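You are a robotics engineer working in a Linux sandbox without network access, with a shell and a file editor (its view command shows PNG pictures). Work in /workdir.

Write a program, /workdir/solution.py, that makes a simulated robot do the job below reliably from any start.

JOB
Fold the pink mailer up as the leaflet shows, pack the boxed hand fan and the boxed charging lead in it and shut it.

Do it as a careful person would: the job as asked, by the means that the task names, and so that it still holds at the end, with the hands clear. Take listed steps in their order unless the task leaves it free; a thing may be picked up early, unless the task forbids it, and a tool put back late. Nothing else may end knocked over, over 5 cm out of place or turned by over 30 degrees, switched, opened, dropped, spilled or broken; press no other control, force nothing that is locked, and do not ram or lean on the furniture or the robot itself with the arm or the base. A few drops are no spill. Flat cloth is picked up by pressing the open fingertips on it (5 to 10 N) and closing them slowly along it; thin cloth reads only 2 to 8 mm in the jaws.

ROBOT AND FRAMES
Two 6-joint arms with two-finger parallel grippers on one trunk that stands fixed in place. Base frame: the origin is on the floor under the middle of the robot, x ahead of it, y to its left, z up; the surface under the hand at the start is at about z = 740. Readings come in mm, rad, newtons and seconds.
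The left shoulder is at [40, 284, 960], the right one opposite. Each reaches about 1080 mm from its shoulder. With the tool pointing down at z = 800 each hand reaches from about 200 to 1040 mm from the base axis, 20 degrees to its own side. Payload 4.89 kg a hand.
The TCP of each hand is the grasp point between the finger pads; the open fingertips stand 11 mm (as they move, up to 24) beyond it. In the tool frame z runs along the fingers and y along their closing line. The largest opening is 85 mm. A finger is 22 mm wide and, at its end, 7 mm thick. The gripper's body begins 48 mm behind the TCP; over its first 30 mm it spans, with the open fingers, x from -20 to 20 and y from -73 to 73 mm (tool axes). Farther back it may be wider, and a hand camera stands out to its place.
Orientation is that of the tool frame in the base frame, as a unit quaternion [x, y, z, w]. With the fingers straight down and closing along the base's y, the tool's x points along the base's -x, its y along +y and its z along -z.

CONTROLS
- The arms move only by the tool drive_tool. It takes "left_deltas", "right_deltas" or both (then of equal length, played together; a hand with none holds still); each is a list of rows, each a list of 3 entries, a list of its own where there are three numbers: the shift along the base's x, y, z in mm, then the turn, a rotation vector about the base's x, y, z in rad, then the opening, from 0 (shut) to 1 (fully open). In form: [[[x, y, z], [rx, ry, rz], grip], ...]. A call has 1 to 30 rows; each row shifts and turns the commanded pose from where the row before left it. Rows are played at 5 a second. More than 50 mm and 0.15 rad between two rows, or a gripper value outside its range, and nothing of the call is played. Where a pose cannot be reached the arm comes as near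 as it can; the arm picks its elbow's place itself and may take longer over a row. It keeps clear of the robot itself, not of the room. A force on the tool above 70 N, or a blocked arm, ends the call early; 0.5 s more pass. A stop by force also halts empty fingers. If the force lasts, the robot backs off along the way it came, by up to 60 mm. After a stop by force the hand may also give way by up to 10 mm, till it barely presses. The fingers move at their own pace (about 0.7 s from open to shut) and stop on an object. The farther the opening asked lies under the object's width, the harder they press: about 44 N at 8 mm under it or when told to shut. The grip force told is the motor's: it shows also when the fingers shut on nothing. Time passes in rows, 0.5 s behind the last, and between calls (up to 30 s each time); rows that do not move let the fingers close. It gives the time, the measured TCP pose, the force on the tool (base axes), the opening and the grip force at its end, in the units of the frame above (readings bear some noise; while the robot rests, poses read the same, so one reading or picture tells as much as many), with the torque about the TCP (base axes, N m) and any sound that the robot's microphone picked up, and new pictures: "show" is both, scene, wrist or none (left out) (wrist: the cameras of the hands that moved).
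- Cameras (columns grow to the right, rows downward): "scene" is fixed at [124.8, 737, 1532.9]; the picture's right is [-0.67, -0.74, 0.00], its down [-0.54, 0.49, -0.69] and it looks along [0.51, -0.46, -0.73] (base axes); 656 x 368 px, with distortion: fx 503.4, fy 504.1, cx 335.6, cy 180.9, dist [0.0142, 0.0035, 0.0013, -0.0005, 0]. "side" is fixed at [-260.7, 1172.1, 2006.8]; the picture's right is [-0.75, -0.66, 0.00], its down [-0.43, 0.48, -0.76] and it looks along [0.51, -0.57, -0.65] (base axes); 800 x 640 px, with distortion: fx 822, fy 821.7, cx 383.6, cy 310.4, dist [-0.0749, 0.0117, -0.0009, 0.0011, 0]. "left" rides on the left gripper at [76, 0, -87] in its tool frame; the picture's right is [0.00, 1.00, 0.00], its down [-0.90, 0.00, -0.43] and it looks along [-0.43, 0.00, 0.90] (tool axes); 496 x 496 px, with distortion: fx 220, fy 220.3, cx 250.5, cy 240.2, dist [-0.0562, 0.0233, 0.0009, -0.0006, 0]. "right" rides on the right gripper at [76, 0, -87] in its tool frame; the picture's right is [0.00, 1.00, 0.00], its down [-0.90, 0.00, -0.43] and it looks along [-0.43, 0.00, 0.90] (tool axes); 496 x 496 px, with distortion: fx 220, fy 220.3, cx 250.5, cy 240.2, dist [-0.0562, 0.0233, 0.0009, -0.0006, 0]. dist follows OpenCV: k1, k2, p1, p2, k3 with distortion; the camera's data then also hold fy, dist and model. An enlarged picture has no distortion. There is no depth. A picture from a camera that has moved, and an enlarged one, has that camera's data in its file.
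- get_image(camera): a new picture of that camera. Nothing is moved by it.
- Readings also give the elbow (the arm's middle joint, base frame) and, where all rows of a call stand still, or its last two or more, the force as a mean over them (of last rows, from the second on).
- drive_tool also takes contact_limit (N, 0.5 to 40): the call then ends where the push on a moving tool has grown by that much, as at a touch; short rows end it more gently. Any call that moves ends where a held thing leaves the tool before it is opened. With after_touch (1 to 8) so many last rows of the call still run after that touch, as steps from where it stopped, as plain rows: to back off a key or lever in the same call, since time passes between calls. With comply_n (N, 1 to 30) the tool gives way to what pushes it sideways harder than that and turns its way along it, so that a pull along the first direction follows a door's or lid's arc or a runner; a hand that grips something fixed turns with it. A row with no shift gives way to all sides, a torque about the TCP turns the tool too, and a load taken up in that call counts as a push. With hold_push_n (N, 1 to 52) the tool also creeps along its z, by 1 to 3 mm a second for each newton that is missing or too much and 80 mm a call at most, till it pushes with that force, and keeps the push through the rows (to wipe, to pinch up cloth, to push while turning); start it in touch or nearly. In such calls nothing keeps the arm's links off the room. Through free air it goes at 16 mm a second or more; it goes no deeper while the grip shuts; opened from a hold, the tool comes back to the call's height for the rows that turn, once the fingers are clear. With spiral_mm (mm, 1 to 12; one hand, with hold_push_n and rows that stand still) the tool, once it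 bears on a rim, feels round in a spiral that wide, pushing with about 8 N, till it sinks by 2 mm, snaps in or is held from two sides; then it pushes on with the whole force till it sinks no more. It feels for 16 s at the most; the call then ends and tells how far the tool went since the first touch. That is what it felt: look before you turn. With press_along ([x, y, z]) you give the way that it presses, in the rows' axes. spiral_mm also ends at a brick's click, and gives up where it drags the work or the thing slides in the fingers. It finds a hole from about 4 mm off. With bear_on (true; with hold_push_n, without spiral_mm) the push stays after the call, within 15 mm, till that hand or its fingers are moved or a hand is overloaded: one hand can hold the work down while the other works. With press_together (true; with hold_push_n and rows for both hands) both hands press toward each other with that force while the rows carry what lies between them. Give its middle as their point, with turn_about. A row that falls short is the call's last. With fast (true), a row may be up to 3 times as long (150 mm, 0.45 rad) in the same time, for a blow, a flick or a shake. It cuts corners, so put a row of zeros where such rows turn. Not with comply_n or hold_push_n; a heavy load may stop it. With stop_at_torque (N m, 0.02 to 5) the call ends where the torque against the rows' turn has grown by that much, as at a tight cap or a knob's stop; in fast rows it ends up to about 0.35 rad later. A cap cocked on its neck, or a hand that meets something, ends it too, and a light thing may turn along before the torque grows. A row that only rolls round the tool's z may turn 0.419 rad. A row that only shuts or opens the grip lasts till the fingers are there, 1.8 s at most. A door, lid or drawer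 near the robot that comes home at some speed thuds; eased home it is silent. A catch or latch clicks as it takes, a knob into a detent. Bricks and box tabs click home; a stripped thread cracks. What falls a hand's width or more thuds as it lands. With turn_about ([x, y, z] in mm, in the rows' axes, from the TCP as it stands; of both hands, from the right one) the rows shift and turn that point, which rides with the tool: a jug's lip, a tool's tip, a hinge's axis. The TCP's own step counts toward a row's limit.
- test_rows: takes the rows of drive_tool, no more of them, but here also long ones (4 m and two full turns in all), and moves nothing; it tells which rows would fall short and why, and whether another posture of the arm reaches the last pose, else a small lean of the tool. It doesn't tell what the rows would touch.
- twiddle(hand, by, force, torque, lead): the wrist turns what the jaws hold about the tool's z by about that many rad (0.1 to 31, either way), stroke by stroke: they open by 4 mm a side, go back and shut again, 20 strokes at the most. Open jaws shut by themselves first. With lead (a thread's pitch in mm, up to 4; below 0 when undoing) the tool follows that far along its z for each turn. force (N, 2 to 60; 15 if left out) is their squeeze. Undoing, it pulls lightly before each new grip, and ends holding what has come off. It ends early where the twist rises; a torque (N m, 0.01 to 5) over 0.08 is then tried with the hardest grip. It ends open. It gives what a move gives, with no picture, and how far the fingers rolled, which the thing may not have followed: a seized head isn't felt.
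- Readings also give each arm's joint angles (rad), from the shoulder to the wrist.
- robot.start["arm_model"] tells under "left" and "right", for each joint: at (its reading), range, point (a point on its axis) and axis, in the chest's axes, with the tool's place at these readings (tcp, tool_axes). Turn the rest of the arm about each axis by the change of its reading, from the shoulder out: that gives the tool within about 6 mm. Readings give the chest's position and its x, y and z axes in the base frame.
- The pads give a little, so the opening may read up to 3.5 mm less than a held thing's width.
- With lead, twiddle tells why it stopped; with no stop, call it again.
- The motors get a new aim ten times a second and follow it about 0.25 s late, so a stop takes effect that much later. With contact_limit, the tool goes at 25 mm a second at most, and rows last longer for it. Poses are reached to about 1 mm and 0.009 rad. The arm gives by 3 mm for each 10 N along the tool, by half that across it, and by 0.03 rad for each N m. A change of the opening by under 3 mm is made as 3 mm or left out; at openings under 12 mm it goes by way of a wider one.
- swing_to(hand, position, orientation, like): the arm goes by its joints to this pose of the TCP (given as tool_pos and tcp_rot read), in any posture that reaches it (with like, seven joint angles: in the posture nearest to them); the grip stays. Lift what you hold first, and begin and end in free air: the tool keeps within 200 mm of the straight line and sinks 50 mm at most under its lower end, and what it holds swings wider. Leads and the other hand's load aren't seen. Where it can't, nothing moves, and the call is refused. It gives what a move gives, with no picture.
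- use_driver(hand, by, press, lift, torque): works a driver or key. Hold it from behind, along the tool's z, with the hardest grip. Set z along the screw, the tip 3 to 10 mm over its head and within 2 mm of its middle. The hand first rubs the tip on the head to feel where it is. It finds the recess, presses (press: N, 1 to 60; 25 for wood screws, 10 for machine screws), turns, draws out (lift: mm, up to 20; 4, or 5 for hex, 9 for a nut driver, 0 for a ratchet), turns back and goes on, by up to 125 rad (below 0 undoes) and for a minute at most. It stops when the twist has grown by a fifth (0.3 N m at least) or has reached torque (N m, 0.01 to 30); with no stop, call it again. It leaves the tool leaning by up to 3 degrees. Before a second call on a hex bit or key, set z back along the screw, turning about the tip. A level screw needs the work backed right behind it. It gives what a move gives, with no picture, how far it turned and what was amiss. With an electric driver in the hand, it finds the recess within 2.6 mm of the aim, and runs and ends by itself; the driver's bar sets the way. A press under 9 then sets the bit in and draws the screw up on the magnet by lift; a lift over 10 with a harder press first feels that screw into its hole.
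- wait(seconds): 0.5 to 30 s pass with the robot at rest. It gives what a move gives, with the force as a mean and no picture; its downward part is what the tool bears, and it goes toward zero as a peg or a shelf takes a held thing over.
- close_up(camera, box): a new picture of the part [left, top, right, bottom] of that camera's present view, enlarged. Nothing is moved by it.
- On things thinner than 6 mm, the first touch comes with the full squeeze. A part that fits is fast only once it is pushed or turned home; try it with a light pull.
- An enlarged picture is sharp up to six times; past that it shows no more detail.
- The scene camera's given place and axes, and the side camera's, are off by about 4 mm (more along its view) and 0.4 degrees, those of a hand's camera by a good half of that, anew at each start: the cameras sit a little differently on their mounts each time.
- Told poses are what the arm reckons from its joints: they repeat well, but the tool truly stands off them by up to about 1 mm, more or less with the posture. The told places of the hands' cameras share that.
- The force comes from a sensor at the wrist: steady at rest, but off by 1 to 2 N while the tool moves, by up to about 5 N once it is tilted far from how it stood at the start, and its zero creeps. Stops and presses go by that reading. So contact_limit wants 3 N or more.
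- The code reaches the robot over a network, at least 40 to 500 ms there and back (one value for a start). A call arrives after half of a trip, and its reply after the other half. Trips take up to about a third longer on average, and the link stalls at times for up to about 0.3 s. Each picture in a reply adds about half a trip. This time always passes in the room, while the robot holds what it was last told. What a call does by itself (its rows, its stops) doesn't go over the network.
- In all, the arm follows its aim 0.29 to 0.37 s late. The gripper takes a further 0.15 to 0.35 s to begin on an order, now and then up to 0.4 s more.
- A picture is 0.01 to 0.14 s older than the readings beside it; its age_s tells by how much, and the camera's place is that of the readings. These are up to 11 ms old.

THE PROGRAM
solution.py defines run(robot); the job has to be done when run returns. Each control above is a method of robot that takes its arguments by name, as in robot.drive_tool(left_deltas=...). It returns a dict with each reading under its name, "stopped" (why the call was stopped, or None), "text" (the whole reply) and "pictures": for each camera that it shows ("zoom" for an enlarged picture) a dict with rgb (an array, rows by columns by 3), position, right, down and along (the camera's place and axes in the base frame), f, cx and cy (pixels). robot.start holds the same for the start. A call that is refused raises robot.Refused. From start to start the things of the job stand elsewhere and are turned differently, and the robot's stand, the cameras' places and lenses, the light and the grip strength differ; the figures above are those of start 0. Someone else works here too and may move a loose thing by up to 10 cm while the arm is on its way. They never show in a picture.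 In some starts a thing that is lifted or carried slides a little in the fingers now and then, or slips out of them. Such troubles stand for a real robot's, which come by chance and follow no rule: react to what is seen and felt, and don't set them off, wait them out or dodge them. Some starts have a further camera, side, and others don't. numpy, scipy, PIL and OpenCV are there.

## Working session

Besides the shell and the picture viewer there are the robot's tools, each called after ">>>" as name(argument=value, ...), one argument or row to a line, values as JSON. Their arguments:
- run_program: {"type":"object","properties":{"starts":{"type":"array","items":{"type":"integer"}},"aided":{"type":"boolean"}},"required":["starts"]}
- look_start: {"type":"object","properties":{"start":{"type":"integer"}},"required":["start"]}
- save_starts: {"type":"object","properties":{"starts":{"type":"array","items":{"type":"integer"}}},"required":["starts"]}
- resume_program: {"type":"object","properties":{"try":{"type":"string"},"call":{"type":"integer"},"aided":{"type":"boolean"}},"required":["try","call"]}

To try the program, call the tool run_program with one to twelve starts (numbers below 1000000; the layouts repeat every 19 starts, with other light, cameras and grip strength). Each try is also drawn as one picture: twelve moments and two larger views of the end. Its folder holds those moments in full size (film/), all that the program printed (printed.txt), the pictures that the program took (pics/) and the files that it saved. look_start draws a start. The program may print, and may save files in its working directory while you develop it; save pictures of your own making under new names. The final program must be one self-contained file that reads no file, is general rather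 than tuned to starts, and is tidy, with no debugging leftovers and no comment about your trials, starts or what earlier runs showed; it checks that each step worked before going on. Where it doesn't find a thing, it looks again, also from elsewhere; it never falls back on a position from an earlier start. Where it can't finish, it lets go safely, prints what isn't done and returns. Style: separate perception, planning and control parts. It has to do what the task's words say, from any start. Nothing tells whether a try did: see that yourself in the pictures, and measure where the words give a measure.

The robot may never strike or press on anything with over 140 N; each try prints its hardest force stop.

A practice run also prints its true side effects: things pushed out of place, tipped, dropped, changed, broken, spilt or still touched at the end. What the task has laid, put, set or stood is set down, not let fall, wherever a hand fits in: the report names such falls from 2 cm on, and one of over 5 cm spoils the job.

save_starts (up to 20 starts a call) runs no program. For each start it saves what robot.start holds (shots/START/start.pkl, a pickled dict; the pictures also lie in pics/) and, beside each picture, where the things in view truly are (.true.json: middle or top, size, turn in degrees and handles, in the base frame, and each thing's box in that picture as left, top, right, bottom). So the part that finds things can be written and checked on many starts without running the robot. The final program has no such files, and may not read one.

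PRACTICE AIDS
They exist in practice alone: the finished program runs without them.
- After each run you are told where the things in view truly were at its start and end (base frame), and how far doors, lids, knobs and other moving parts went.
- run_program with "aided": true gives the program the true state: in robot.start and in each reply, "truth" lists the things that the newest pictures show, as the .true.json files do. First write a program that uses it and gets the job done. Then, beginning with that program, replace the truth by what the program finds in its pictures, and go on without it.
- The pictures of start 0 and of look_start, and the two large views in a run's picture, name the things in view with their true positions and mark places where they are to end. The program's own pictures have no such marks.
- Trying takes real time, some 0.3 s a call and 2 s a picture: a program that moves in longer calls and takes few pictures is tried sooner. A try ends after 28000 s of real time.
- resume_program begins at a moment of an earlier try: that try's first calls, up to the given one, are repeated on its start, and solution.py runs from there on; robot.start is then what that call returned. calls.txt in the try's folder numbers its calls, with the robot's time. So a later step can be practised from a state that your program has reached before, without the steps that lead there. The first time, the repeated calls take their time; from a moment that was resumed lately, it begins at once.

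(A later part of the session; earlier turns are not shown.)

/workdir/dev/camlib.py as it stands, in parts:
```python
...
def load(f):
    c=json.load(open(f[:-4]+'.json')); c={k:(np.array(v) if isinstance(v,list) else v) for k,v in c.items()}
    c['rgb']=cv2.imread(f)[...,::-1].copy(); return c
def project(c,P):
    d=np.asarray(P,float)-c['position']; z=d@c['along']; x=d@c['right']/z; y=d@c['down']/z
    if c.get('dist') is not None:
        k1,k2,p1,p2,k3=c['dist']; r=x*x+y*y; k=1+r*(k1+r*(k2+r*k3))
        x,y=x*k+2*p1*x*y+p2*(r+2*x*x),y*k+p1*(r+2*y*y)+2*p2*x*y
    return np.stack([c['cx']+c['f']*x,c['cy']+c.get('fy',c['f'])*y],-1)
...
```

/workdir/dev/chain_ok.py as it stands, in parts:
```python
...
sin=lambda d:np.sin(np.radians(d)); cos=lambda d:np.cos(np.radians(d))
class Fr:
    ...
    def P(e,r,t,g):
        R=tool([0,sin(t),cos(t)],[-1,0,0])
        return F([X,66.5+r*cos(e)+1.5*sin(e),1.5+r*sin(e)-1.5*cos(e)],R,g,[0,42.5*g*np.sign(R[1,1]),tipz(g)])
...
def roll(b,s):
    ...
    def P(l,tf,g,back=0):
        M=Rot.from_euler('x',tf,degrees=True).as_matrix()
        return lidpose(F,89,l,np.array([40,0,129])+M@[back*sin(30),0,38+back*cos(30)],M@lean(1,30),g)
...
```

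View /workdir/pics/a.png

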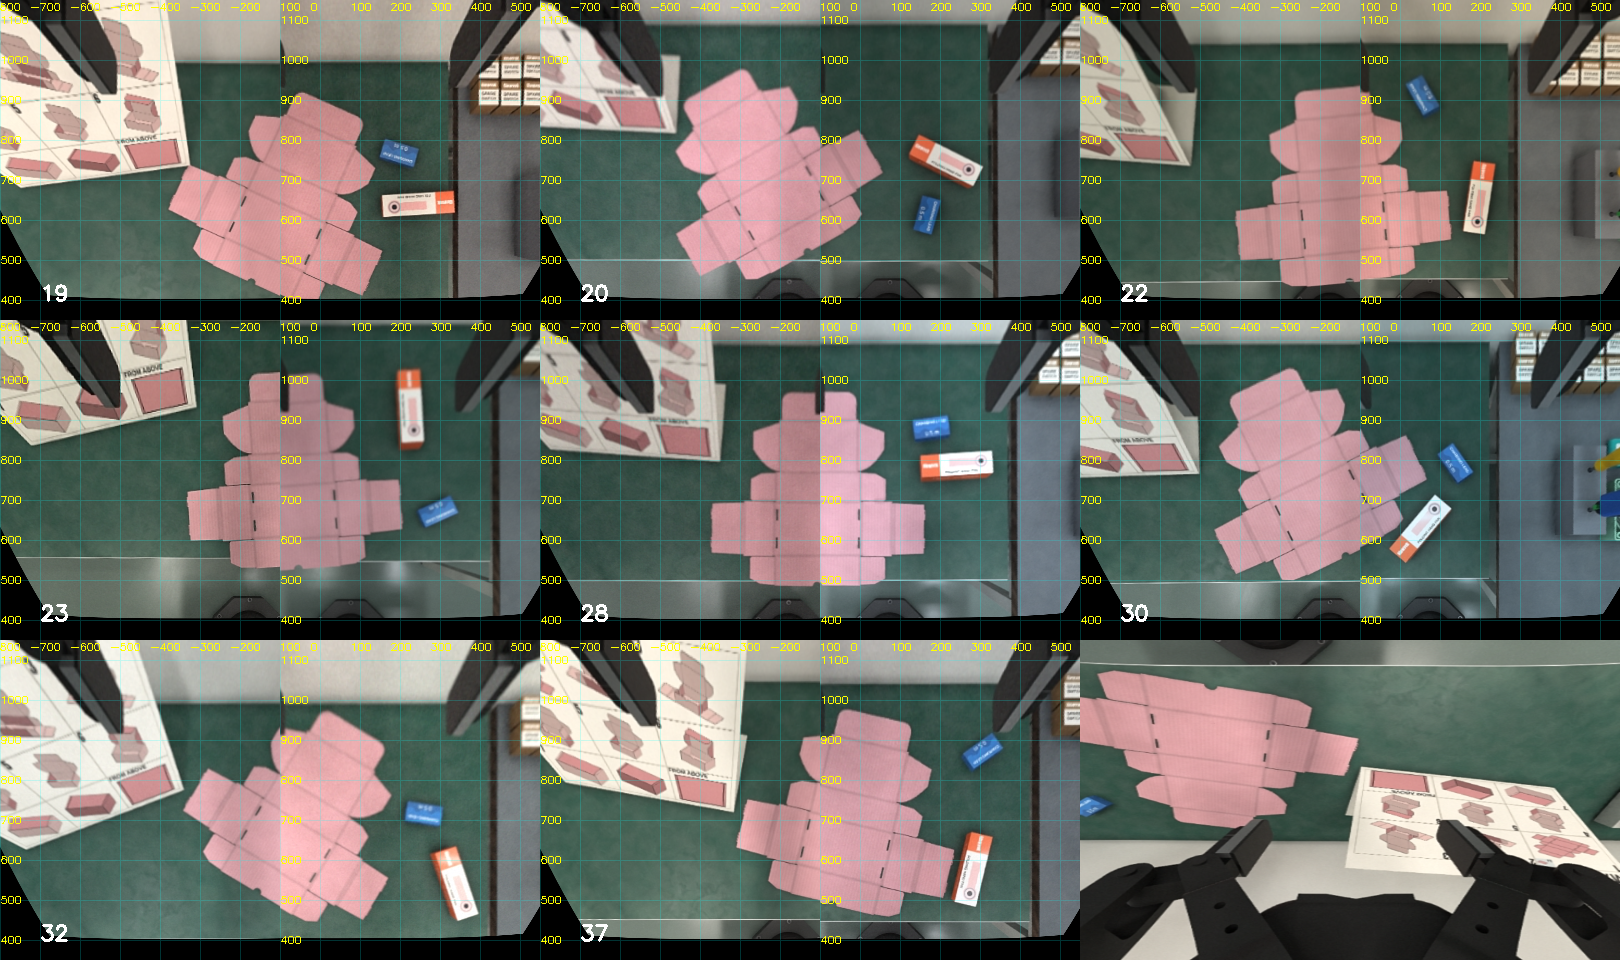

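```bash
cd /workdir/dev; python3 - <<'P'
import pickle,glob,numpy as np,cv2,json
from camlib import *
np.set_printoptions(precision=2,suppress=True)
s=pickle.load(open('../shots/5/start.pkl','rb'))
am=s['arm_model']['left']; print([j['range'] for j in am['joints']] if 'joints' in am else am)
def col(c,t,loc,z):
    a=np.radians(t['yaw']); M=np.array([[np.cos(a),-np.sin(a)],[np.sin(a),np.cos(a)]])
    u,v=project(c,[*(t['centre'][:2]+M@loc),z]).round().astype(int)
    if not(2<u<493 and 2<v<270): return '      -      '
    return '%3d %3d %3d |'%tuple(np.median(c['rgb'][v-1:v+2,u-1:u+2].reshape(-1,3),0))
for n in range(19):
    T={}
    for f in glob.glob(f'../shots/{n}/pics/*.true.json'):
        for t in json.load(open(f))['things']: T[t['name']]=t
    s=pickle.load(open(f'../shots/{n}/start.pkl','rb')); L,R=s['pictures']['left'],s['pictures']['right']; m=T['pink mailer']
    print('%2d'%n,col(L,m,[0,0],743),col(L,m,[-220,100],740),col(R,m,[230,0],743),col(R,m,[200,90],740),col(R,T['boxed hand fan'],[72,17],776),col(R,T['boxed hand fan'],[-72,17],776),col(R,T['boxed charging lead'],[30,15],758),R['rgb'][480:490,240:260].reshape(-1,3).mean(0).round(),R['rgb'][480:490,240:260].reshape(-1,3).std(0).mean().round(1))
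P
```

```text
{'at': [-0.09146, 0.11362, 0.0, 1.71531, 1.83033, 1.57184, -0.09215], 'range': [[-2.96706, 2.96706], [-1.65806, 1.95477], [0.0, 0.0], [0.03491, 2.86234], [-1.15192, 4.76475], [-2.96706, 2.96706], [-3.05433, 3.05433]], 'point': [[60.0, 420.0, 0.0], [72.6, 282.6, 0.0], [72.6, 282.6, 0.0], [108.6, 417.4, 422.3], [486.0, 452.0, 322.2], [497.6, 325.5, 322.2], [597.3, 334.8, 222.3]], 'axis': [[0.0, 0.0, -1.0], [-0.0913, 0.9958, 0.0], [0.0, 0.0, 0.0], [-0.0913, 0.9958, 0.0], [0.0913, -0.9958, 0.0], [0.9958, 0.0913, 0.0014], [-0.0013, -0.0011, 1.0]], 'slides': [False, False, False, False, False, False, False], 'tcp': [597.5, 334.9, 80.3], 'tool_axes': [[-1.0, 0.0008, -0.0013], [0.0008, 1.0, 0.0011], [0.0013, 0.0011, -1.0]]}
 0 222 167 180 |       -       198 147 160 |  57  81  76 | 233 231 229 | 234 118  82 | 126 168 218 | [32. 33. 34.] 1.6
 1 227 154 153 |  73  95  81 | 240 169 172 |  64  82  71 | 255 249 237 | 255 131  90 | 221 232 253 | [27. 25. 24.] 3.2
 2 206 145 145 |       -       195 142 144 |  54  73  64 | 217 208 195 | 228 159 137 |       -       [25. 24. 23.] 2.0
 3 206 155 169 |  67  95  91 | 220 168 189 |  58  90  85 | 252 254 255 | 253 126  91 |       -       [27. 29. 31.] 2.7
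 4 202 146 147 |  56  78  67 |       -             -             -             -       144 176 217 | [27. 26. 24.] 1.3
 5 186 139 149 |       -       177 133 145 |  47  70  65 | 202 205 205 | 205  97  67 |       -       [20. 21. 21.] 2.0
 6 244 194 217 |       -       253 236 252 |  85 120 113 |       -             -             -       [43. 45. 46.] 2.8
 7 187 142 150 |  54  82  73 | 226 163 165 |       -             -       254 130  86 |       -       [27. 27. 25.] 2.3
 8 245 184 197 |  77 110 101 | 240 190 198 |  61  94  85 | 251 249 246 | 249 154 115 |       -       [28. 29. 29.] 3.2
 9 226 169 178 |  61  96  85 | 228 173 177 |  63  91  79 |       -             -             -       [28. 29. 27.] 1.1
10 246 191 196 |       -       233 173 178 |       -             -             -             -       [25. 25. 24.] 2.8
11 191 148 167 |  65  97  94 |       -             -       244 239 233 | 251 130  95 |       -       [20. 20. 20.] 1.3
12 252 187 196 |       -       223 167 176 |  58  86  78 | 255 255 252 | 254 127  86 |       -       [24. 25. 24.] 1.9
13 238 179 183 |  58  85  74 | 226 166 168 |  65  91  79 | 255 255 246 | 248 119  76 | 137 181 226 | [29. 29. 28.] 2.8
14 227 174 189 |  74 103  97 | 224 188 208 |  62  98  91 |       -       238 143 109 |  83 152 234 | [32. 36. 38.] 1.8
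15 255 200 197 |  80 109  90 | 254 203 190 |  97 117  97 | 255 254 254 | 255 178 135 |       -       [39. 37. 32.] 3.0
16 205 154 161 |  67  99  85 | 232 173 173 |  61  90  76 | 255 255 255 | 254 175 141 |       -       [32. 33. 30.] 2.9
17 238 178 185 |       -       239 186 193 |  69 100  88 | 253 255 255 | 249 132  89 |       -       [26. 28. 27.] 1.6
18 211 164 179 |       -       179 137 148 |  50  72  68 | 226 226 226 | 232 147 129 | 117 156 203 | [25. 27. 28.] 1.3
```

```bash
mkdir -p /workdir/dev/f && cd /workdir/dev/f && cat > p0.py <<'P'
"""Fold a flat roll-end mailer, pack two boxed goods in it and shut it, with two arms.

The file has four parts: the models of the things, perception (fitting the models to the hand
cameras' pictures), planning (where the mailer and the hands should go) and control.

Lengths are in mm and angles in degrees. The mailer's own frame has its origin on the table under
the middle of its floor, X to its right, Y toward its lid and Z up. A side is -1 (left) or +1
(right); the hand of that side works on it.
"""
from collections import namedtuple

import cv2
import numpy as np
from scipy.spatial.transform import Rotation

# ================================================================================================
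# Models
# ================================================================================================

TABLE_Z = 740.0
LEFT, RIGHT = -1, 1
SIDES = (LEFT, RIGHT)
NAME = {LEFT: "left", RIGHT: "right"}
UP = np.array([0.0, 0.0, 1.0])

CARD = 3.0                      # thickness of the card
HALF_X, HALF_Y = 108.3, 66.5    # from the floor's middle to the creases round it
WALL = 74.5                     # height of a wall
RIM = 6.8                       # the strip on top of a side wall
INNER = 71.0                    # the inner side wall
LID = 129.0
TUCK = 70.0
WING_X = 96.4                   # from the lid's middle to a wing's crease


def sin(angle):
    return np.sin(np.radians(angle))


def cos(angle):
    return np.cos(np.radians(angle))


def unit(vector):
    vector = np.asarray(vector, float)
    return vector / np.linalg.norm(vector, axis=-1, keepdims=True)


def turn(axis, angle):
    """The matrix of a turn about an axis."""
    return Rotation.from_rotvec(unit(axis) * np.radians(angle)).as_matrix()


class Frame:
    """A rigid transform: the origin and axes of one frame in another."""

    def __init__(self, origin=(0, 0, 0), axes=np.eye(3)):
        self.origin, self.axes = np.asarray(origin, float), axes

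    @classmethod
    def on_table(cls, state):
        return cls([state["x"], state["y"], TABLE_Z], turn(UP, state["yaw"]))

    @classmethod
    def hinged(cls, point, outward, angle):
        """Folds what lies outward of a level crease through the point upward by the angle."""
        axes = turn([outward[1], -outward[0], 0], angle)
        return cls(np.asarray(point, float) - axes @ point, axes)

    def __matmul__(self, other):
        return Frame(self.point(other.origin), self.axes @ other.axes)

    def point(self, points):
        return np.asarray(points, float) @ self.axes.T + self.origin

    def local(self, points):
        return (np.asarray(points, float) - self.origin) @ self.axes


class Panel:
    """A convex piece of a blank, as it lies flat, with points spread along its edge and over it."""

    def __init__(self, name, parent, crease, outward, corners):
        self.name, self.parent, self.crease, self.outward = name, parent, crease, outward
        self.corners = cv2.convexHull(np.float32(corners))[:, 0].astype(float)
        sides = np.roll(self.corners, -1, 0) - self.corners
        self.normals = unit(sides[:, ::-1] * [1, -1])
        counts = np.ceil(np.linalg.norm(sides, axis=1) / 6).astype(int)
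        self.edge = np.vstack([corner + np.outer((np.arange(n) + 0.5) / n, side)
                               for corner, side, n in zip(self.corners, sides, counts)])
        self.edge_normals = np.repeat(self.normals, counts, 0)
        spans = [np.linspace(a, b, 2 * int((b - a) / 25) + 3)[1::2]
                 for a, b in zip(self.corners.min(0), self.corners.max(0))]
        grid = np.stack(np.meshgrid(*spans), -1).reshape(-1, 2)
        self.area = grid[self.holds(grid)]

    def holds(self, points, margin=0.0):
        return (points @ self.normals.T - (self.corners * self.normals).sum(1) <= margin).all(1)


def at_height(points, height):
    return np.column_stack([points, np.full(len(points), float(height))])


class Shape:
    """Panels joined by creases. Its state gives x, y, yaw and the fold of each panel by name."""

    def __init__(self, name, panels, height, thickness):
        self.name, self.panels, self.height, self.thickness = name, panels, height, thickness

    def frames(self, state):
        """Where the middle plane of each panel is in the base frame."""
        frames = {}
        for panel in self.panels:
            if panel.parent is None:
                frames[panel.name] = Frame.on_table(state) @ Frame(UP * self.height)
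            else:
                fold = Frame.hinged([*panel.crease, 0], panel.outward, state[panel.name])
                frames[panel.name] = frames[panel.parent] @ fold
        return list(frames.values())


def rectangle(x0, x1, y0, y1):
    return [(x0, y0), (x1, y0), (x1, y1), (x0, y1)]


def mailer_shape():
    top, lid_end = HALF_Y + WALL, HALF_Y + WALL + LID
    outer, rim = HALF_X + WALL + 0.5, HALF_X + WALL + 0.5 + RIM
    tuck = [(90.5, lid_end)] + [(68.5 + 22 * cos(a), lid_end + TUCK - 22 + 22 * sin(a))
                                for a in (0, 30, 60, 90)]
    ear = np.array([(104.8, 68), (167, 68), (167, 121), (142, 135), (104.8, 138)])
    wing = np.array([(WING_X, 144), (120, 151), (140, 170), (162, 199), (162, 241), (WING_X, 263)])
    panels = [
        Panel("floor", None, None, None, rectangle(-HALF_X, HALF_X, -HALF_Y, HALF_Y)),
        Panel("front", "floor", (0, -HALF_Y), (0, -1), rectangle(-106, 106, -top, -HALF_Y)),
        Panel("back", "floor", (0, HALF_Y), (0, 1), rectangle(-106, 106, HALF_Y, top)),
        Panel("lid", "back", (0, top), (0, 1), rectangle(-98, 98, top, lid_end)),
        Panel("tuck", "lid", (0, lid_end), (0, 1), tuck + [(-x, y) for x, y in tuck]),
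    ]
    for s, side in NAME.items():
        panels += [
            Panel(f"{side} front ear", "front", (s * 104.8, 0), (s, 0), ear * [s, -1]),
            Panel(f"{side} back ear", "back", (s * 104.8, 0), (s, 0), ear * [s, 1]),
            Panel(f"{side} wing", "lid", (s * WING_X, 0), (s, 0), wing * [s, 1]),
        ]
        for name, parent, start, end, half in (
                (f"{side} wall", "floor", HALF_X, outer, HALF_Y),
                (f"{side} rim", f"{side} wall", outer, rim, 64),
                (f"{side} inner", f"{side} rim", rim, rim + INNER, 64)):
            panels.append(Panel(name, parent, (s * start, 0), (s, 0),
                                rectangle(s * start, s * end, -half, half)))
    return Shape("mailer", panels, CARD / 2, CARD)


def carton_shape(name, length, width, height):
    """A closed carton: a top with four sides hanging from it."""
    x, y = length / 2, width / 2
    panels = [Panel("top", None, None, None, rectangle(-x, x, -y, y))]
    for s in SIDES:
        panels += [Panel(f"end {s}", "top", (s * x, 0), (s, 0), rectangle(s * x, s * (x + height), -y, y)),
                   Panel(f"side {s}", "top", (0, s * y), (0, s), rectangle(-x, x, s * y, s * (y + height)))]
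    shape = Shape(name, panels, height, 0.0)
    shape.length, shape.width = length, width
    return shape


MAILER = mailer_shape()
FAN = carton_shape("boxed hand fan", 165, 50, 36)
LEAD = carton_shape("boxed charging lead", 85, 45, 18)

P
cat > p1.py <<'P'

# ================================================================================================
# Perception
# ================================================================================================

PLACE = ("x", "y", "yaw")
MOUNT_SPREAD = np.array([2.0, 2.0, 3.0, 0.3, 0.3, 0.3])


class View:
    """One hand-camera picture, sorted by colour, with the geometry to project into it.

    `mount` is the camera's shift and turn off its nominal place, shared by all its views.
    """

    def __init__(self, picture, mount):
        self.focal = np.array([picture["f"], picture.get("fy", picture["f"])])
        self.centre = np.array([picture["cx"], picture["cy"]])
        self.nominal = Frame(picture["position"],
                             np.column_stack([picture[axis] for axis in ("right", "down", "along")]))
        self.mount = mount
        matrix = np.array([[self.focal[0], 0, self.centre[0]], [0, self.focal[1], self.centre[1]], [0, 0, 1]])
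        self.rgb = cv2.undistort(np.float32(picture["rgb"]), matrix, np.float64(picture.get("dist", [0] * 5)))
        r, g, b = cv2.split(cv2.GaussianBlur(self.rgb, (0, 0), 0.7))
        warm, cold = (r - g) / (r + g + 20), (b - g) / (b + g + 20)
        self.blue = (cold > 0.07) & (warm < -0.04) & (b > 60)
        self.green = (warm < -0.085) & (cold < 0.05)
        self.orange = (warm > 0.15) & (cold < -0.08)
        self.pink = ((warm > 0.06) | ((r > 246) & (r - g > 8))) & (r > 55) & (cold > -0.06)
        self.dark = (g < 75) & ~(self.green | self.pink | self.orange | self.blue)
        pale = (r > 110) & ~self.blue & ~cv2.erode(np.uint8(self.pink), np.ones((9, 9))).astype(bool)
        self.colour = {MAILER: self.pink, LEAD: self.blue, FAN: self.orange | pale}

    def camera(self):
        return self.nominal @ Frame(self.mount[:3], Rotation.from_rotvec(np.radians(self.mount[3:])).as_matrix())

    def project(self, points):
        """Pixels of points in the base frame; NaN for points that aren't in front of the lens."""
        local = self.camera().local(points)
        depth = np.where(local[..., 2:] > 20, local[..., 2:], np.nan)
        return local[..., :2] / depth * self.focal + self.centre

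    @staticmethod
    def read(image, pixels):
        """The image's values at the pixels, zero outside it."""
        u, v = np.moveaxis(np.nan_to_num(pixels, nan=-1).round().astype(int), -1, 0)
        within = (u >= 0) & (v >= 0) & (u < image.shape[1]) & (v < image.shape[0])
        return image[v * within, u * within] * within

    def evidence(self, shape):
        """For each pixel, how much it speaks for the shape covering it. A hand tells nothing."""
        return np.select([self.colour[shape], self.green, self.dark], [1.0, -1.0, 0.0], -0.4)


def outline(shape, frames, eye, beyond):
    """Each panel's points on the shape's silhouette as seen from the eye, and points just beyond them."""
    pairs = []
    for panel, frame in zip(shape.panels, frames):
        face = np.sign(frame.local(eye)[2]) * shape.thickness / 2
        pairs.append(np.stack([at_height(panel.edge, face),
                               at_height(panel.edge + beyond * panel.edge_normals, face)], 1))
    outer = np.vstack([frame.point(pair[:, 1]) for frame, pair in zip(frames, pairs)])
    free = np.ones(len(outer), bool)
    for panel, frame in zip(shape.panels, frames):
        start = frame.local(eye)
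        rays = frame.local(outer) - start
        reach = -start[2] / (rays[:, 2:] + 1e-9)
        free &= ~((reach[:, 0] > 0) & panel.holds((start + reach * rays)[:, :2], 1.5))
    masks = np.split(free, np.cumsum([len(pair) for pair in pairs])[:-1])
    return [pair[mask] for pair, mask in zip(pairs, masks)]


def placed(frames, points):
    return np.concatenate([frame.point(part) for frame, part in zip(frames, points)])


def search(shape, state, views, shift, swing, steps):
    """The best place on a grid round the state's: its colour within the silhouette and not beyond."""
    frames, home = shape.frames(state), Frame.on_table(state)
    offsets = np.arange(-shift, shift + 1, steps[0])
    shifts = at_height(np.stack(np.meshgrid(offsets, offsets), -1).reshape(-1, 2), 0)
    yaws = state["yaw"] + np.arange(-swing, swing + 0.1, steps[1])
    scores = np.zeros((len(yaws), len(shifts)))
    within = home.local(placed(frames, [at_height(panel.area, 0) for panel in shape.panels]))
    for view in views:
        beyond = home.local(placed(frames, outline(shape, frames, view.camera().origin, 8))[::3, 1])
        evidence = view.evidence(shape)
        for row, yaw in zip(scores, yaws):
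            frame = Frame.on_table({**state, "yaw": yaw})
            row += view.read(evidence, view.project(frame.point(within) + shifts[:, None])).sum(1)
            row -= view.read(evidence, view.project(frame.point(beyond) + shifts[:, None])).sum(1)
    i, j = np.unravel_index(scores.argmax(), scores.shape)
    return {**state, "x": state["x"] + shifts[j, 0], "y": state["y"] + shifts[j, 1], "yaw": yaws[i]}


def find_edges(shape, view, pixels, normals, reach):
    """How far along each normal the shape's colour ends, in pixels; NaN where no such edge is seen."""
    steps = np.arange(-reach - 4, reach + 5)
    lines = np.nan_to_num(pixels[:, None] + steps[:, None] * normals[:, None], nan=-9)
    inside = view.read(view.colour[shape], lines)
    outside = view.read(~view.colour[shape] & ~view.dark, lines)
    ends = inside[:, :-7] & inside[:, 3:-4] & ~inside[:, 4:-3] & outside[:, 7:]
    distance = np.where(ends, np.abs(steps[3:-4] + 0.5), np.inf)
    first = distance.argmin(1)
    window = lines[np.arange(len(lines))[:, None], first[:, None] + np.arange(8)]
    colours = cv2.remap(view.rgb, np.float32(window), None, cv2.INTER_LINEAR)
    colours -= colours[:, -1:]
    share = (colours * colours[:, :1]).sum(2) / ((colours[:, :1] ** 2).sum(2) + 1)
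    return np.where(ends.any(1), steps[first] + share.clip(0, 1).sum(1) - 0.5, np.nan)


Fit = namedtuple("Fit", "state spread matched share")


def refine(shape, state, spread, views, reaches=(12, 6, 3, 3), calibrate=False):
    """Fits the silhouette to the pictures' edges.

    `spread` names the state's values that may change and how far they are expected to be off. With
    `calibrate`, the cameras' mounts are fitted too.
    """
    names = list(spread)
    mounts = list({id(view.mount): view.mount for view in views}.values()) if calibrate else []
    values = np.concatenate([[state[name] for name in names], *mounts])
    expected = np.concatenate([values[:len(names)], np.zeros(6 * len(mounts))])
    stiffness = np.concatenate([list(spread.values())] + [MOUNT_SPREAD] * len(mounts)) ** -2.0

    def adopt(trial):
        for mount, part in zip(mounts, trial[len(names):].reshape(-1, 6)):
            mount[:] = part
        return {**state, **dict(zip(names, trial))}

    def project(trial):
        frames = shape.frames(adopt(trial))
        return [view.project(placed(frames, line)) for view, line in zip(views, lines)]

    for reach in reaches:
        frames = shape.frames(adopt(values))
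        lines = [outline(shape, frames, view.camera().origin, 4) for view in views]
        lines = [[np.concatenate([pair, pair[:, :1] + np.cross(UP, pair[:, 1:] - pair[:, :1])], 1)
                  for pair in line] for line in lines]
        pixels, normals, errors, seen = [], [], [], 0
        for view, points in zip(views, project(values)):
            across = unit((points[:, 2] - points[:, 0])[:, ::-1] * [1, -1])
            across *= np.sign((across * (points[:, 1] - points[:, 0])).sum(1, keepdims=True))
            pixels.append(points[:, 0])
            normals.append(across)
            errors.append(find_edges(shape, view, points[:, 0], across, reach))
            seen += (view.read(~view.dark, points[:, 0] + 4 * across)
                     & view.read(~view.dark, points[:, 0] - 4 * across)).sum()
        found = np.isfinite(np.concatenate(errors))
        pixels, normals, errors = (np.concatenate(part)[found] for part in (pixels, normals, errors))
        slopes = np.nan_to_num(np.column_stack([
            ((np.concatenate(project(values + nudge))[found, 0] - pixels) * normals).sum(1) / 0.05
            for nudge in np.eye(len(values)) * 0.05]))
        step = np.zeros(len(values))
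        for scale in np.linspace(reach / 2, max(reach / 6, 0.7), 6):
            weights = 1 / (1 + ((errors - slopes @ step) / scale) ** 2) ** 2
            matrix = slopes.T * weights @ slopes + np.diag(stiffness)
            step = np.linalg.solve(matrix, slopes.T * weights @ errors + stiffness * (expected - values))
        values = values + step
    matched = int((np.abs(errors - slopes @ step) < 1.5).sum())
    spreads = dict(zip(names, np.sqrt(np.diag(np.linalg.inv(matrix)))))
    return Fit(adopt(values), spreads, matched, matched / max(seen, 1))

P
cat > ../t1.py <<'P'
import pickle,glob,time,sys
exec(open('/workdir/dev/f/p0.py').read()+open('/workdir/dev/f/p1.py').read())
np.set_printoptions(precision=2,suppress=True,linewidth=200)
OUT=[]
for d in sorted(glob.glob('/workdir/runs/041_*')):
    R=pickle.load(open(d+'/rec.pkl','rb')); M={c:np.zeros(6) for c in ('left','right')}; t0=time.time()
    V=[View(r['pic'],M[r['cam']]) for r in R]; m=R[0]['truth']['m']; tr=np.array([*m['centre'][:2],m['yaw']])
    st={p.name:0. for p in MAILER.panels}; st.update(x=640,y=150,yaw=-90)
    e=lambda s:np.array([s[k] for k in PLACE])-tr
    st=search(MAILER,st,V[:2],240,60,(20,6)); e0=e(st); st=search(MAILER,st,V[:2],20,6,(5,1.5)); t1=time.time()
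    f=refine(MAILER,st,dict(x=20,y=20,yaw=5),V[:2],calibrate=True); e1=e(f.state)
    f=refine(MAILER,f.state,dict(x=20,y=20,yaw=5),V,calibrate=True)
    print(d[-2:],e0,e1,e(f.state),np.array(list(f.spread.values())),f.matched,round(f.share,2),M['left'],M['right'],round(t1-t0,1),round(time.time()-t1,1))
    OUT.append((f.state,V))
s=4; X,Y=np.meshgrid(np.arange(-280,280,1/s),np.arange(350,-150,-1/s)); acc=0; n=0
for st,V in OUT:
    for v in V[2:]:
        uv=np.nan_to_num(v.project(Frame.on_table(st).point(np.stack([X,Y,0*X+3],-1))),nan=-9).astype(np.float32)
        w=cv2.remap(cv2.erode(np.float32(~cv2.morphologyEx(np.uint8(v.dark),cv2.MORPH_OPEN,np.ones((7,7))).astype(bool)),np.ones((15,15))),uv,None,1)[...,None]
        acc=acc+cv2.remap(v.rgb,uv,None,1)*w; n=n+w
im=acc/(n+1e-6); np.save('/tmp/avg.npy',im); im=np.uint8(im).copy()
for p in MAILER.panels: cv2.polylines(im,[np.int32((p.corners*[1,-1]+[280,350])*s)],True,(255,255,0),1)
cv2.imwrite('/workdir/pics/a.png',cv2.resize(im[:,1000:],None,fx=.7,fy=.7,interpolation=cv2.INTER_AREA).transpose(1,0,2)[...,::-1])
P
python3 ../t1.py
```

```text
19 [4. 0. 0.] [-0.98  1.4  -0.39] [-0.71  2.69 -0.22] [0.22 0.24 0.07] 1056 0.87 [-0.88  3.95  2.13  0.34 -0.03 -0.19] [ 2.42  0.74  2.32  0.32 -0.11  0.08] 1.0 0.2
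20 [ -5. -12.   0.] [-1.29 -0.86 -0.4 ] [-0.5  -0.28 -0.35] [0.23 0.23 0.07] 1084 0.86 [-2.77  4.62  0.88  0.29  0.38  0.02] [ 1.19  1.42  3.7  -0.04 -0.18  0.06] 1.1 0.2
22 [ -9. -12.   1.] [-0.69 -0.67  0.16] [-0.11 -0.13  0.14] [0.22 0.22 0.07] 1056 0.89 [-3.39  2.82  4.8   0.13  0.18  0.4 ] [ 1.29  1.35 -0.43  0.11 -0.01 -0.18] 1.0 0.2
23 [6. 3. 2.] [ 1.58 -1.65 -0.09] [ 0.48 -0.18 -0.12] [0.2  0.19 0.07] 1152 0.87 [-2.38  0.35  0.33  0.51  0.29  0.1 ] [ 3.3   1.4   4.72 -0.1  -0.08  0.27] 1.1 0.2
28 [-11.   6.   1.] [-1.15  2.25  0.52] [-0.33 -0.5   0.78] [0.21 0.21 0.07] 1135 0.87 [-4.91  2.31  1.61  0.09  0.27 -0.36] [ 0.77  0.46  1.13 -0.07 -0.18 -0.1 ] 1.0 0.2
30 [  9. -10.  -2.] [-0.78 -1.36 -0.06] [-0.77 -1.38 -0.06] [1.86 1.74 0.21] 612 0.93 [-1.89  0.01  5.41 -0.12 -0.05  0.02] [ 1.89 -1.18  0.1   0.14  0.17 -0.16] 1.0 0.1
32 [-1.  3.  1.] [-0.43 -1.13 -0.18] [-0.46  1.11 -0.2 ] [0.2  0.2  0.07] 1186 0.87 [-0.01  1.6  -0.79  0.15  0.08  0.24] [ 1.29  3.9   1.92  0.34 -0.12 -0.03] 1.0 0.2
37 [-10.  -8.   1.] [ 0.67  0.62 -0.42] [-0.95  1.03 -0.39] [0.21 0.21 0.07] 1161 0.87 [-1.12  1.15  2.73  0.38 -0.1   0.27] [ 2.33  2.65  4.24  0.18 -0.07  0.07] 0.9 0.2
```

View /workdir/pics/a.png

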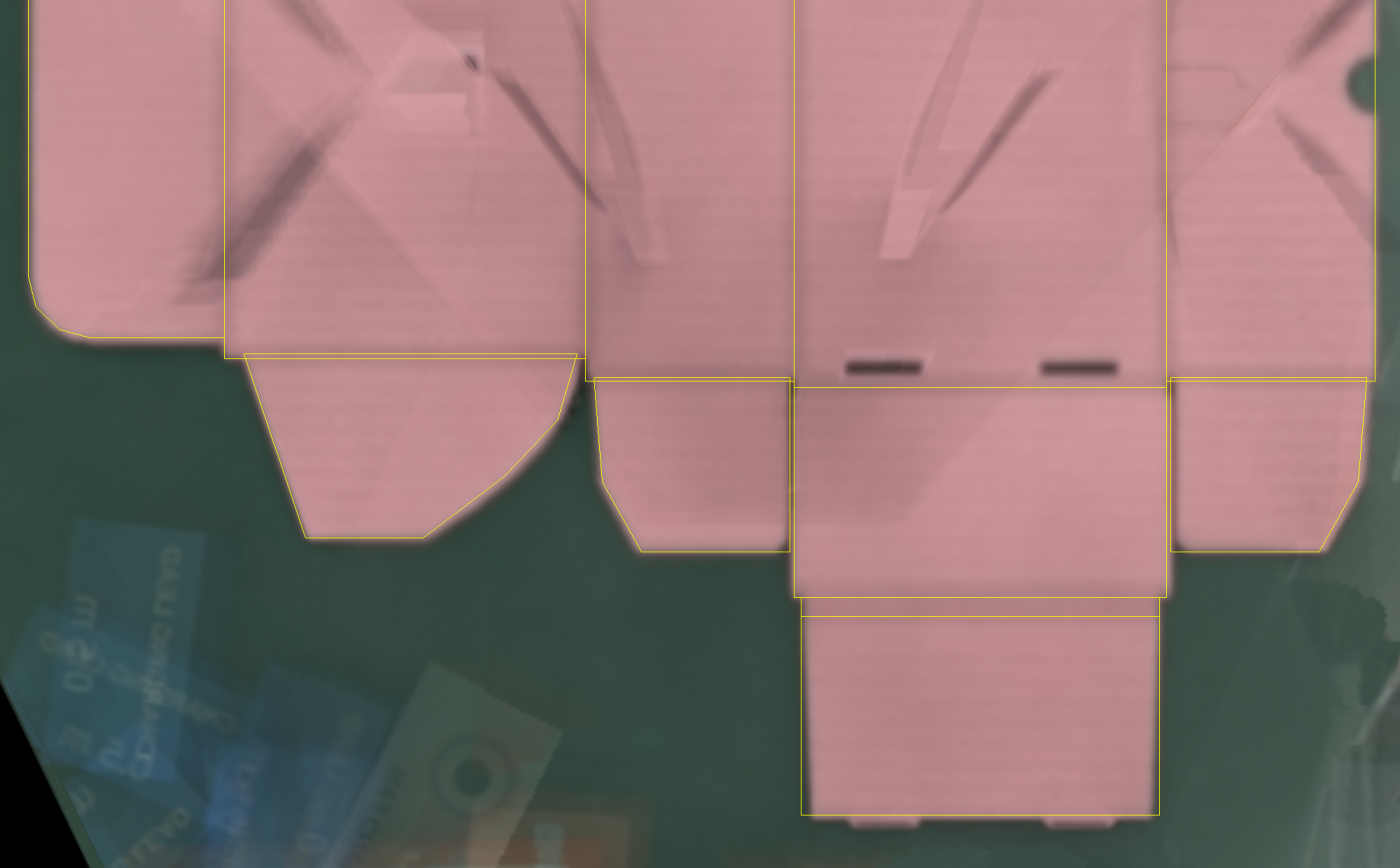

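```bash
cd /workdir/dev; cat > t2.py <<'P'
exec(open('t1.py').read().split('s=4;')[0].replace('    print(','    (' ))
from scipy.optimize import least_squares
segs={}; D=[]
for k,(st,V) in enumerate(OUT):
    if len(V)<4: continue
    fr=MAILER.frames(st)
    for j,v in enumerate(V):
        L=outline(MAILER,fr,v.camera().origin,4); loc=np.concatenate(L); pp=v.project(placed(fr,L))
        t=v.project(placed(fr,[p[:,0]+np.cross(UP,p[:,1]-p[:,0]) for p in L]))-pp[:,0]; n=unit(t[:,::-1]*[1,-1]); n*=np.sign((n*(pp[:,1]-pp[:,0])).sum(1,keepdims=True))
        e=find_edges(MAILER,v,pp[:,0],n,4); names=np.repeat([p.name.replace('left ','').replace('right ','') for p in MAILER.panels],[len(p) for p in L])
        ok=np.isfinite(e)&~((names=='front')&(abs(loc[:,0,0])<13)); ids=[]
        for i in np.where(ok)[0]:
            s=np.sign(loc[i,0,0]) or 1; nn=(loc[i,1]-loc[i,0])[:2]/4*[s,1]; nm=names[i]+('tab' if names[i]=='inner' and nn[0]>.9 and 20<abs(loc[i,0,1])<49 else '')
            key=(nm,int(round(np.degrees(np.arctan2(nn[1],nn[0]))))); S=segs.setdefault(key,dict(i=len(segs),n=nn,P=[])); S['P'].append(loc[i,0,:2]*[s,1]); ids.append(S['i'])
        D.append((k,j%2 if j<4 else 1,v,(pp[:,0]+e[:,None]*n)[ok],n[ok],np.array(ids)))
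N=np.array([s['n'] for s in segs.values()]); C=np.array([np.mean(s['P'],0) for s in segs.values()]); m=len(N)
def res(x):
    out=[]; G=x[:2*m].reshape(-1,2); b=x[2*m:2*m+3]; P=x[2*m+3:].reshape(-1,15)
    for k,c,v,px,n,ids in D:
        v.mount[:]=P[k,3+6*c:9+6*c]; cam=v.camera(); r=at_height((px-b[0]*n+b[1:]-v.centre)/v.focal,1)@cam.axes.T; t=(743-cam.origin[2])/r[:,2:]
        q=Frame.on_table(dict(zip(PLACE,P[k,:3]))).local(cam.origin+t*r)[:,:2]; q[:,0]=abs(q[:,0]); d=q-C[ids]
        out.append(((d*N[ids]).sum(1)-G[ids,0]-G[ids,1]*(d*N[ids][:,::-1]*[-1,1]).sum(1)/50)/(t[:,0]/220)/0.5)
    return np.concatenate(out+[(P[:,3:]/np.tile(MOUNT_SPREAD,2)).ravel(),G.ravel()/3,(P[:,:3]-P0[:,:3]).ravel()/20])
P0=np.array([[st[k] for k in PLACE]+[*V[0].mount,*V[1].mount] for st,V in OUT])
r=least_squares(res,np.concatenate([np.zeros(2*m+3),P0.ravel()]),loss='soft_l1',max_nfev=25,x_scale='jac'); x=r.x
print('bias',x[2*m:2*m+3],'mad',np.median(abs(r.fun))*.5); P=x[2*m+3:].reshape(-1,15); print(P)
for key,s in segs.items():
    i=s['i']; T=N[i][::-1]*[-1,1]; t=(np.array(s['P'])-C[i])@T; print(key,len(t),*[(C[i]+T*a+N[i]*(x[2*i]+x[2*i+1]*a/50)).round(1) for a in (t.min(),t.max())],x[2*i].round(1))
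P
python3 t2.py
```

```text
bias [0.16 0.43 0.64] mad 0.14788184154434308
[[ 575.77  112.23 -114.3    -0.42    2.23    0.6     0.22   -0.14   -0.25    0.42   -0.29    0.9     0.32   -0.09    0.11]
 [ 645.06  202.67  -60.39    0.48    1.95   -1.46    0.11    0.04   -0.11   -0.75    0.8     2.01   -0.     -0.15    0.13]
 [ 589.47  142.28  -84.97   -0.27    0.41    2.86   -0.03   -0.18    0.35   -0.15    0.78   -2.45    0.18   -0.     -0.06]
 [ 675.07   67.01  -86.07   -0.28   -3.29   -1.61    0.27    0.07   -0.05    1.28    0.21    2.79   -0.11    0.03    0.33]
 [ 631.58  103.76  -90.21   -2.85   -0.67   -0.17   -0.12    0.07   -0.55   -2.85   -1.67   -0.37   -0.29    0.08   -0.08]
 [ 690.23  198.62  -64.06   -0.     -0.      0.     -0.      0.      0.     -0.     -0.      0.      0.     -0.     -0.  ]
 [ 641.08   87.52 -121.01    0.93   -0.56   -2.8     0.08   -0.01    0.04   -2.02    2.12    0.17    0.24    0.08   -0.04]
 [ 629.93   38.8  -103.33   -0.5    -1.47    0.93    0.2    -0.17    0.14    0.32    1.64    2.53    0.17   -0.01    0.11]]
('front', -90) 697 [  14.7 -142. ] [ 103.1 -142. ] 1.0
('lid', 0) 46 [117.1 143.9] [ 98.4 267.1] 4.1
('lid', 90) 27 [ 95.  271.2] [ 89.1 271.3] 1.2
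('tuck', 15) 115 [ 92.  321.3] [ 90.2 326.8] 2.1
('tuck', 45) 103 [ 86.9 332.4] [ 82.6 336.1] 1.7
('tuck', 75) 100 [ 77.  338.7] [ 71.4 339.9] 0.8
('tuck', 90) 585 [ 65.5 340.2] [  0.  340.2] 0.2
('tuck', 0) 354 [ 93. 273.] [ 92.4 315. ] 2.2
('front ear', 0) 441 [ 167.8 -118.1] [167.3 -70.9] 0.5
('front ear', -61) 168 [ 145.8 -135.9] [ 165.9 -124.9] 2.8
('front ear', -85) 232 [ 107.6 -139.9] [ 139.5 -137.7] 2.3
('back ear', 85) 361 [139.5 137.2] [107.6 139.2] 1.8
('back ear', 61) 310 [165.6 124.4] [145.5 135.4] 2.2
('back ear', 0) 539 [167.5  70.9] [167.9 118.1] 0.7
('wing', 71) 485 [159.5 242.8] [ 99.9 264.3] 1.6
('wing', 0) 385 [163.2 202. ] [163.3 238. ] 1.3
('wing', -37) 434 [143.4 170.7] [161.5 196.1] 1.8
('wing', -46) 310 [122.7 152.2] [139.4 166.7] 1.5
('wing', -73) 104 [ 99.3 143. ] [117.8 149.9] 0.7
('wall', 90) 164 [180.4  67.4] [168.9  67.8] 1.1
('wall', -90) 146 [163.1 -68.1] [180.4 -68.3] 1.8
('rim', 90) 122 [188.4  63.8] [185.  64.] -0.1
('rim', -90) 113 [185.  -64.5] [188.4 -64.2] 0.3
('inner', 90) 712 [258.1  60.9] [193.1  63.5] -1.8
('inner', 0) 558 [263.6 -61.1] [263.6  61.1] 2.5
('innertab', 0) 445 [265.2 -43.6] [265.4  43.6] 4.2
('inner', -90) 685 [193.1 -64.1] [258.1 -61.5] -1.2
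('back', 0) 9 [105.  138.1] [105.  138.1] -1.0
('wall', 0) 6 [186.  -63.6] [186.  -63.6] 2.7
```

```bash
cd /workdir; cat runs/*/log.txt runs/*/printed.txt 2>/dev/null | grep -E '^ +!|stopped' | sed -E 's/[0-9.]+/N/g' | cut -c1-160 | sort | uniq -c | sort -rn | head -12; cd dev; python3 - <<'P'
from camlib import *
from scipy.optimize import least_squares
c=load('../start0/pics/000_side.png'); px=np.array([(160,497),(75,380),(244,262),(297,372)])
def pts(x):
    a=np.radians(x[2]); d=np.array([np.sin(a),-np.cos(a),0]); n=np.array([np.cos(a),np.sin(a),0]); o=np.array([x[0],x[1],740]); u=n*x[4]+[0,0,x[5]]
    return np.array([o,o+u,o+u+d*x[3],o+d*x[3]+0.12*u])
r=least_squares(lambda x:np.r_[(project(c,pts(x)[:3])-px[:3]).ravel(),(pts(x)[2]-pts(x)[1]+pts(x)[0])[:2]-[737,330]],[685,780,7,450,150,250]); print(r.x.round(),r.fun.round())
P
```

```text
     24    ! {'stopped': 'stopped in row N (right hand): the held thing left the tool; the commanded pose is now the measured one'}
     16    ! {'stops so far': 'N, the hardest at N N'}
     11    ! {'stopped': "stopped in row N (left hand): touch's line, as far along as the tool got"}
     10    ! {'stopped': 'stopped in row N (right hand): the force on the tool passed its limit at N N (the readings are from after the stop); the commanded pose is now
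      9    ! {'left hand out of reach, approached as far as the arm can': 'row N (row N: joint N at its end (N is at the shoulder); short by N mm and N rad)'}
      8    ! {'right hand out of reach, approached as far as the arm can': 'row N (row N: joint N at its end (N is at the shoulder); short by N mm and N rad)'}
      6    ! {'right hand out of reach, approached as far as the arm can': 'row N (row N: joint N at its end (N is at the shoulder); short by N mm and N rad)', 'the rig
      3    ! {'stopped': "stopped in row N (right hand): touch's line, as far along as the tool got"}
      2    ! {'stopped': 'stopped in row N (right hand): the held thing left the tool; the commanded pose is now 
      2    ! {'stopped': 'stopped in row N (left hand): the held thing left the tool; the commanded pose is now the measured one'}
      2    ! {'heard': 'click, click'}
      1 {'stopped': None, 'text': 'right hand would fall short: row N (row N: joint N at its end (N is at the shoulder); short by N mm and N rad; no clear posture reach
[689. 750.   6. 424. 137. 240.] [-4.  2.  4. -1. -3. -0. -1. -1.]
```

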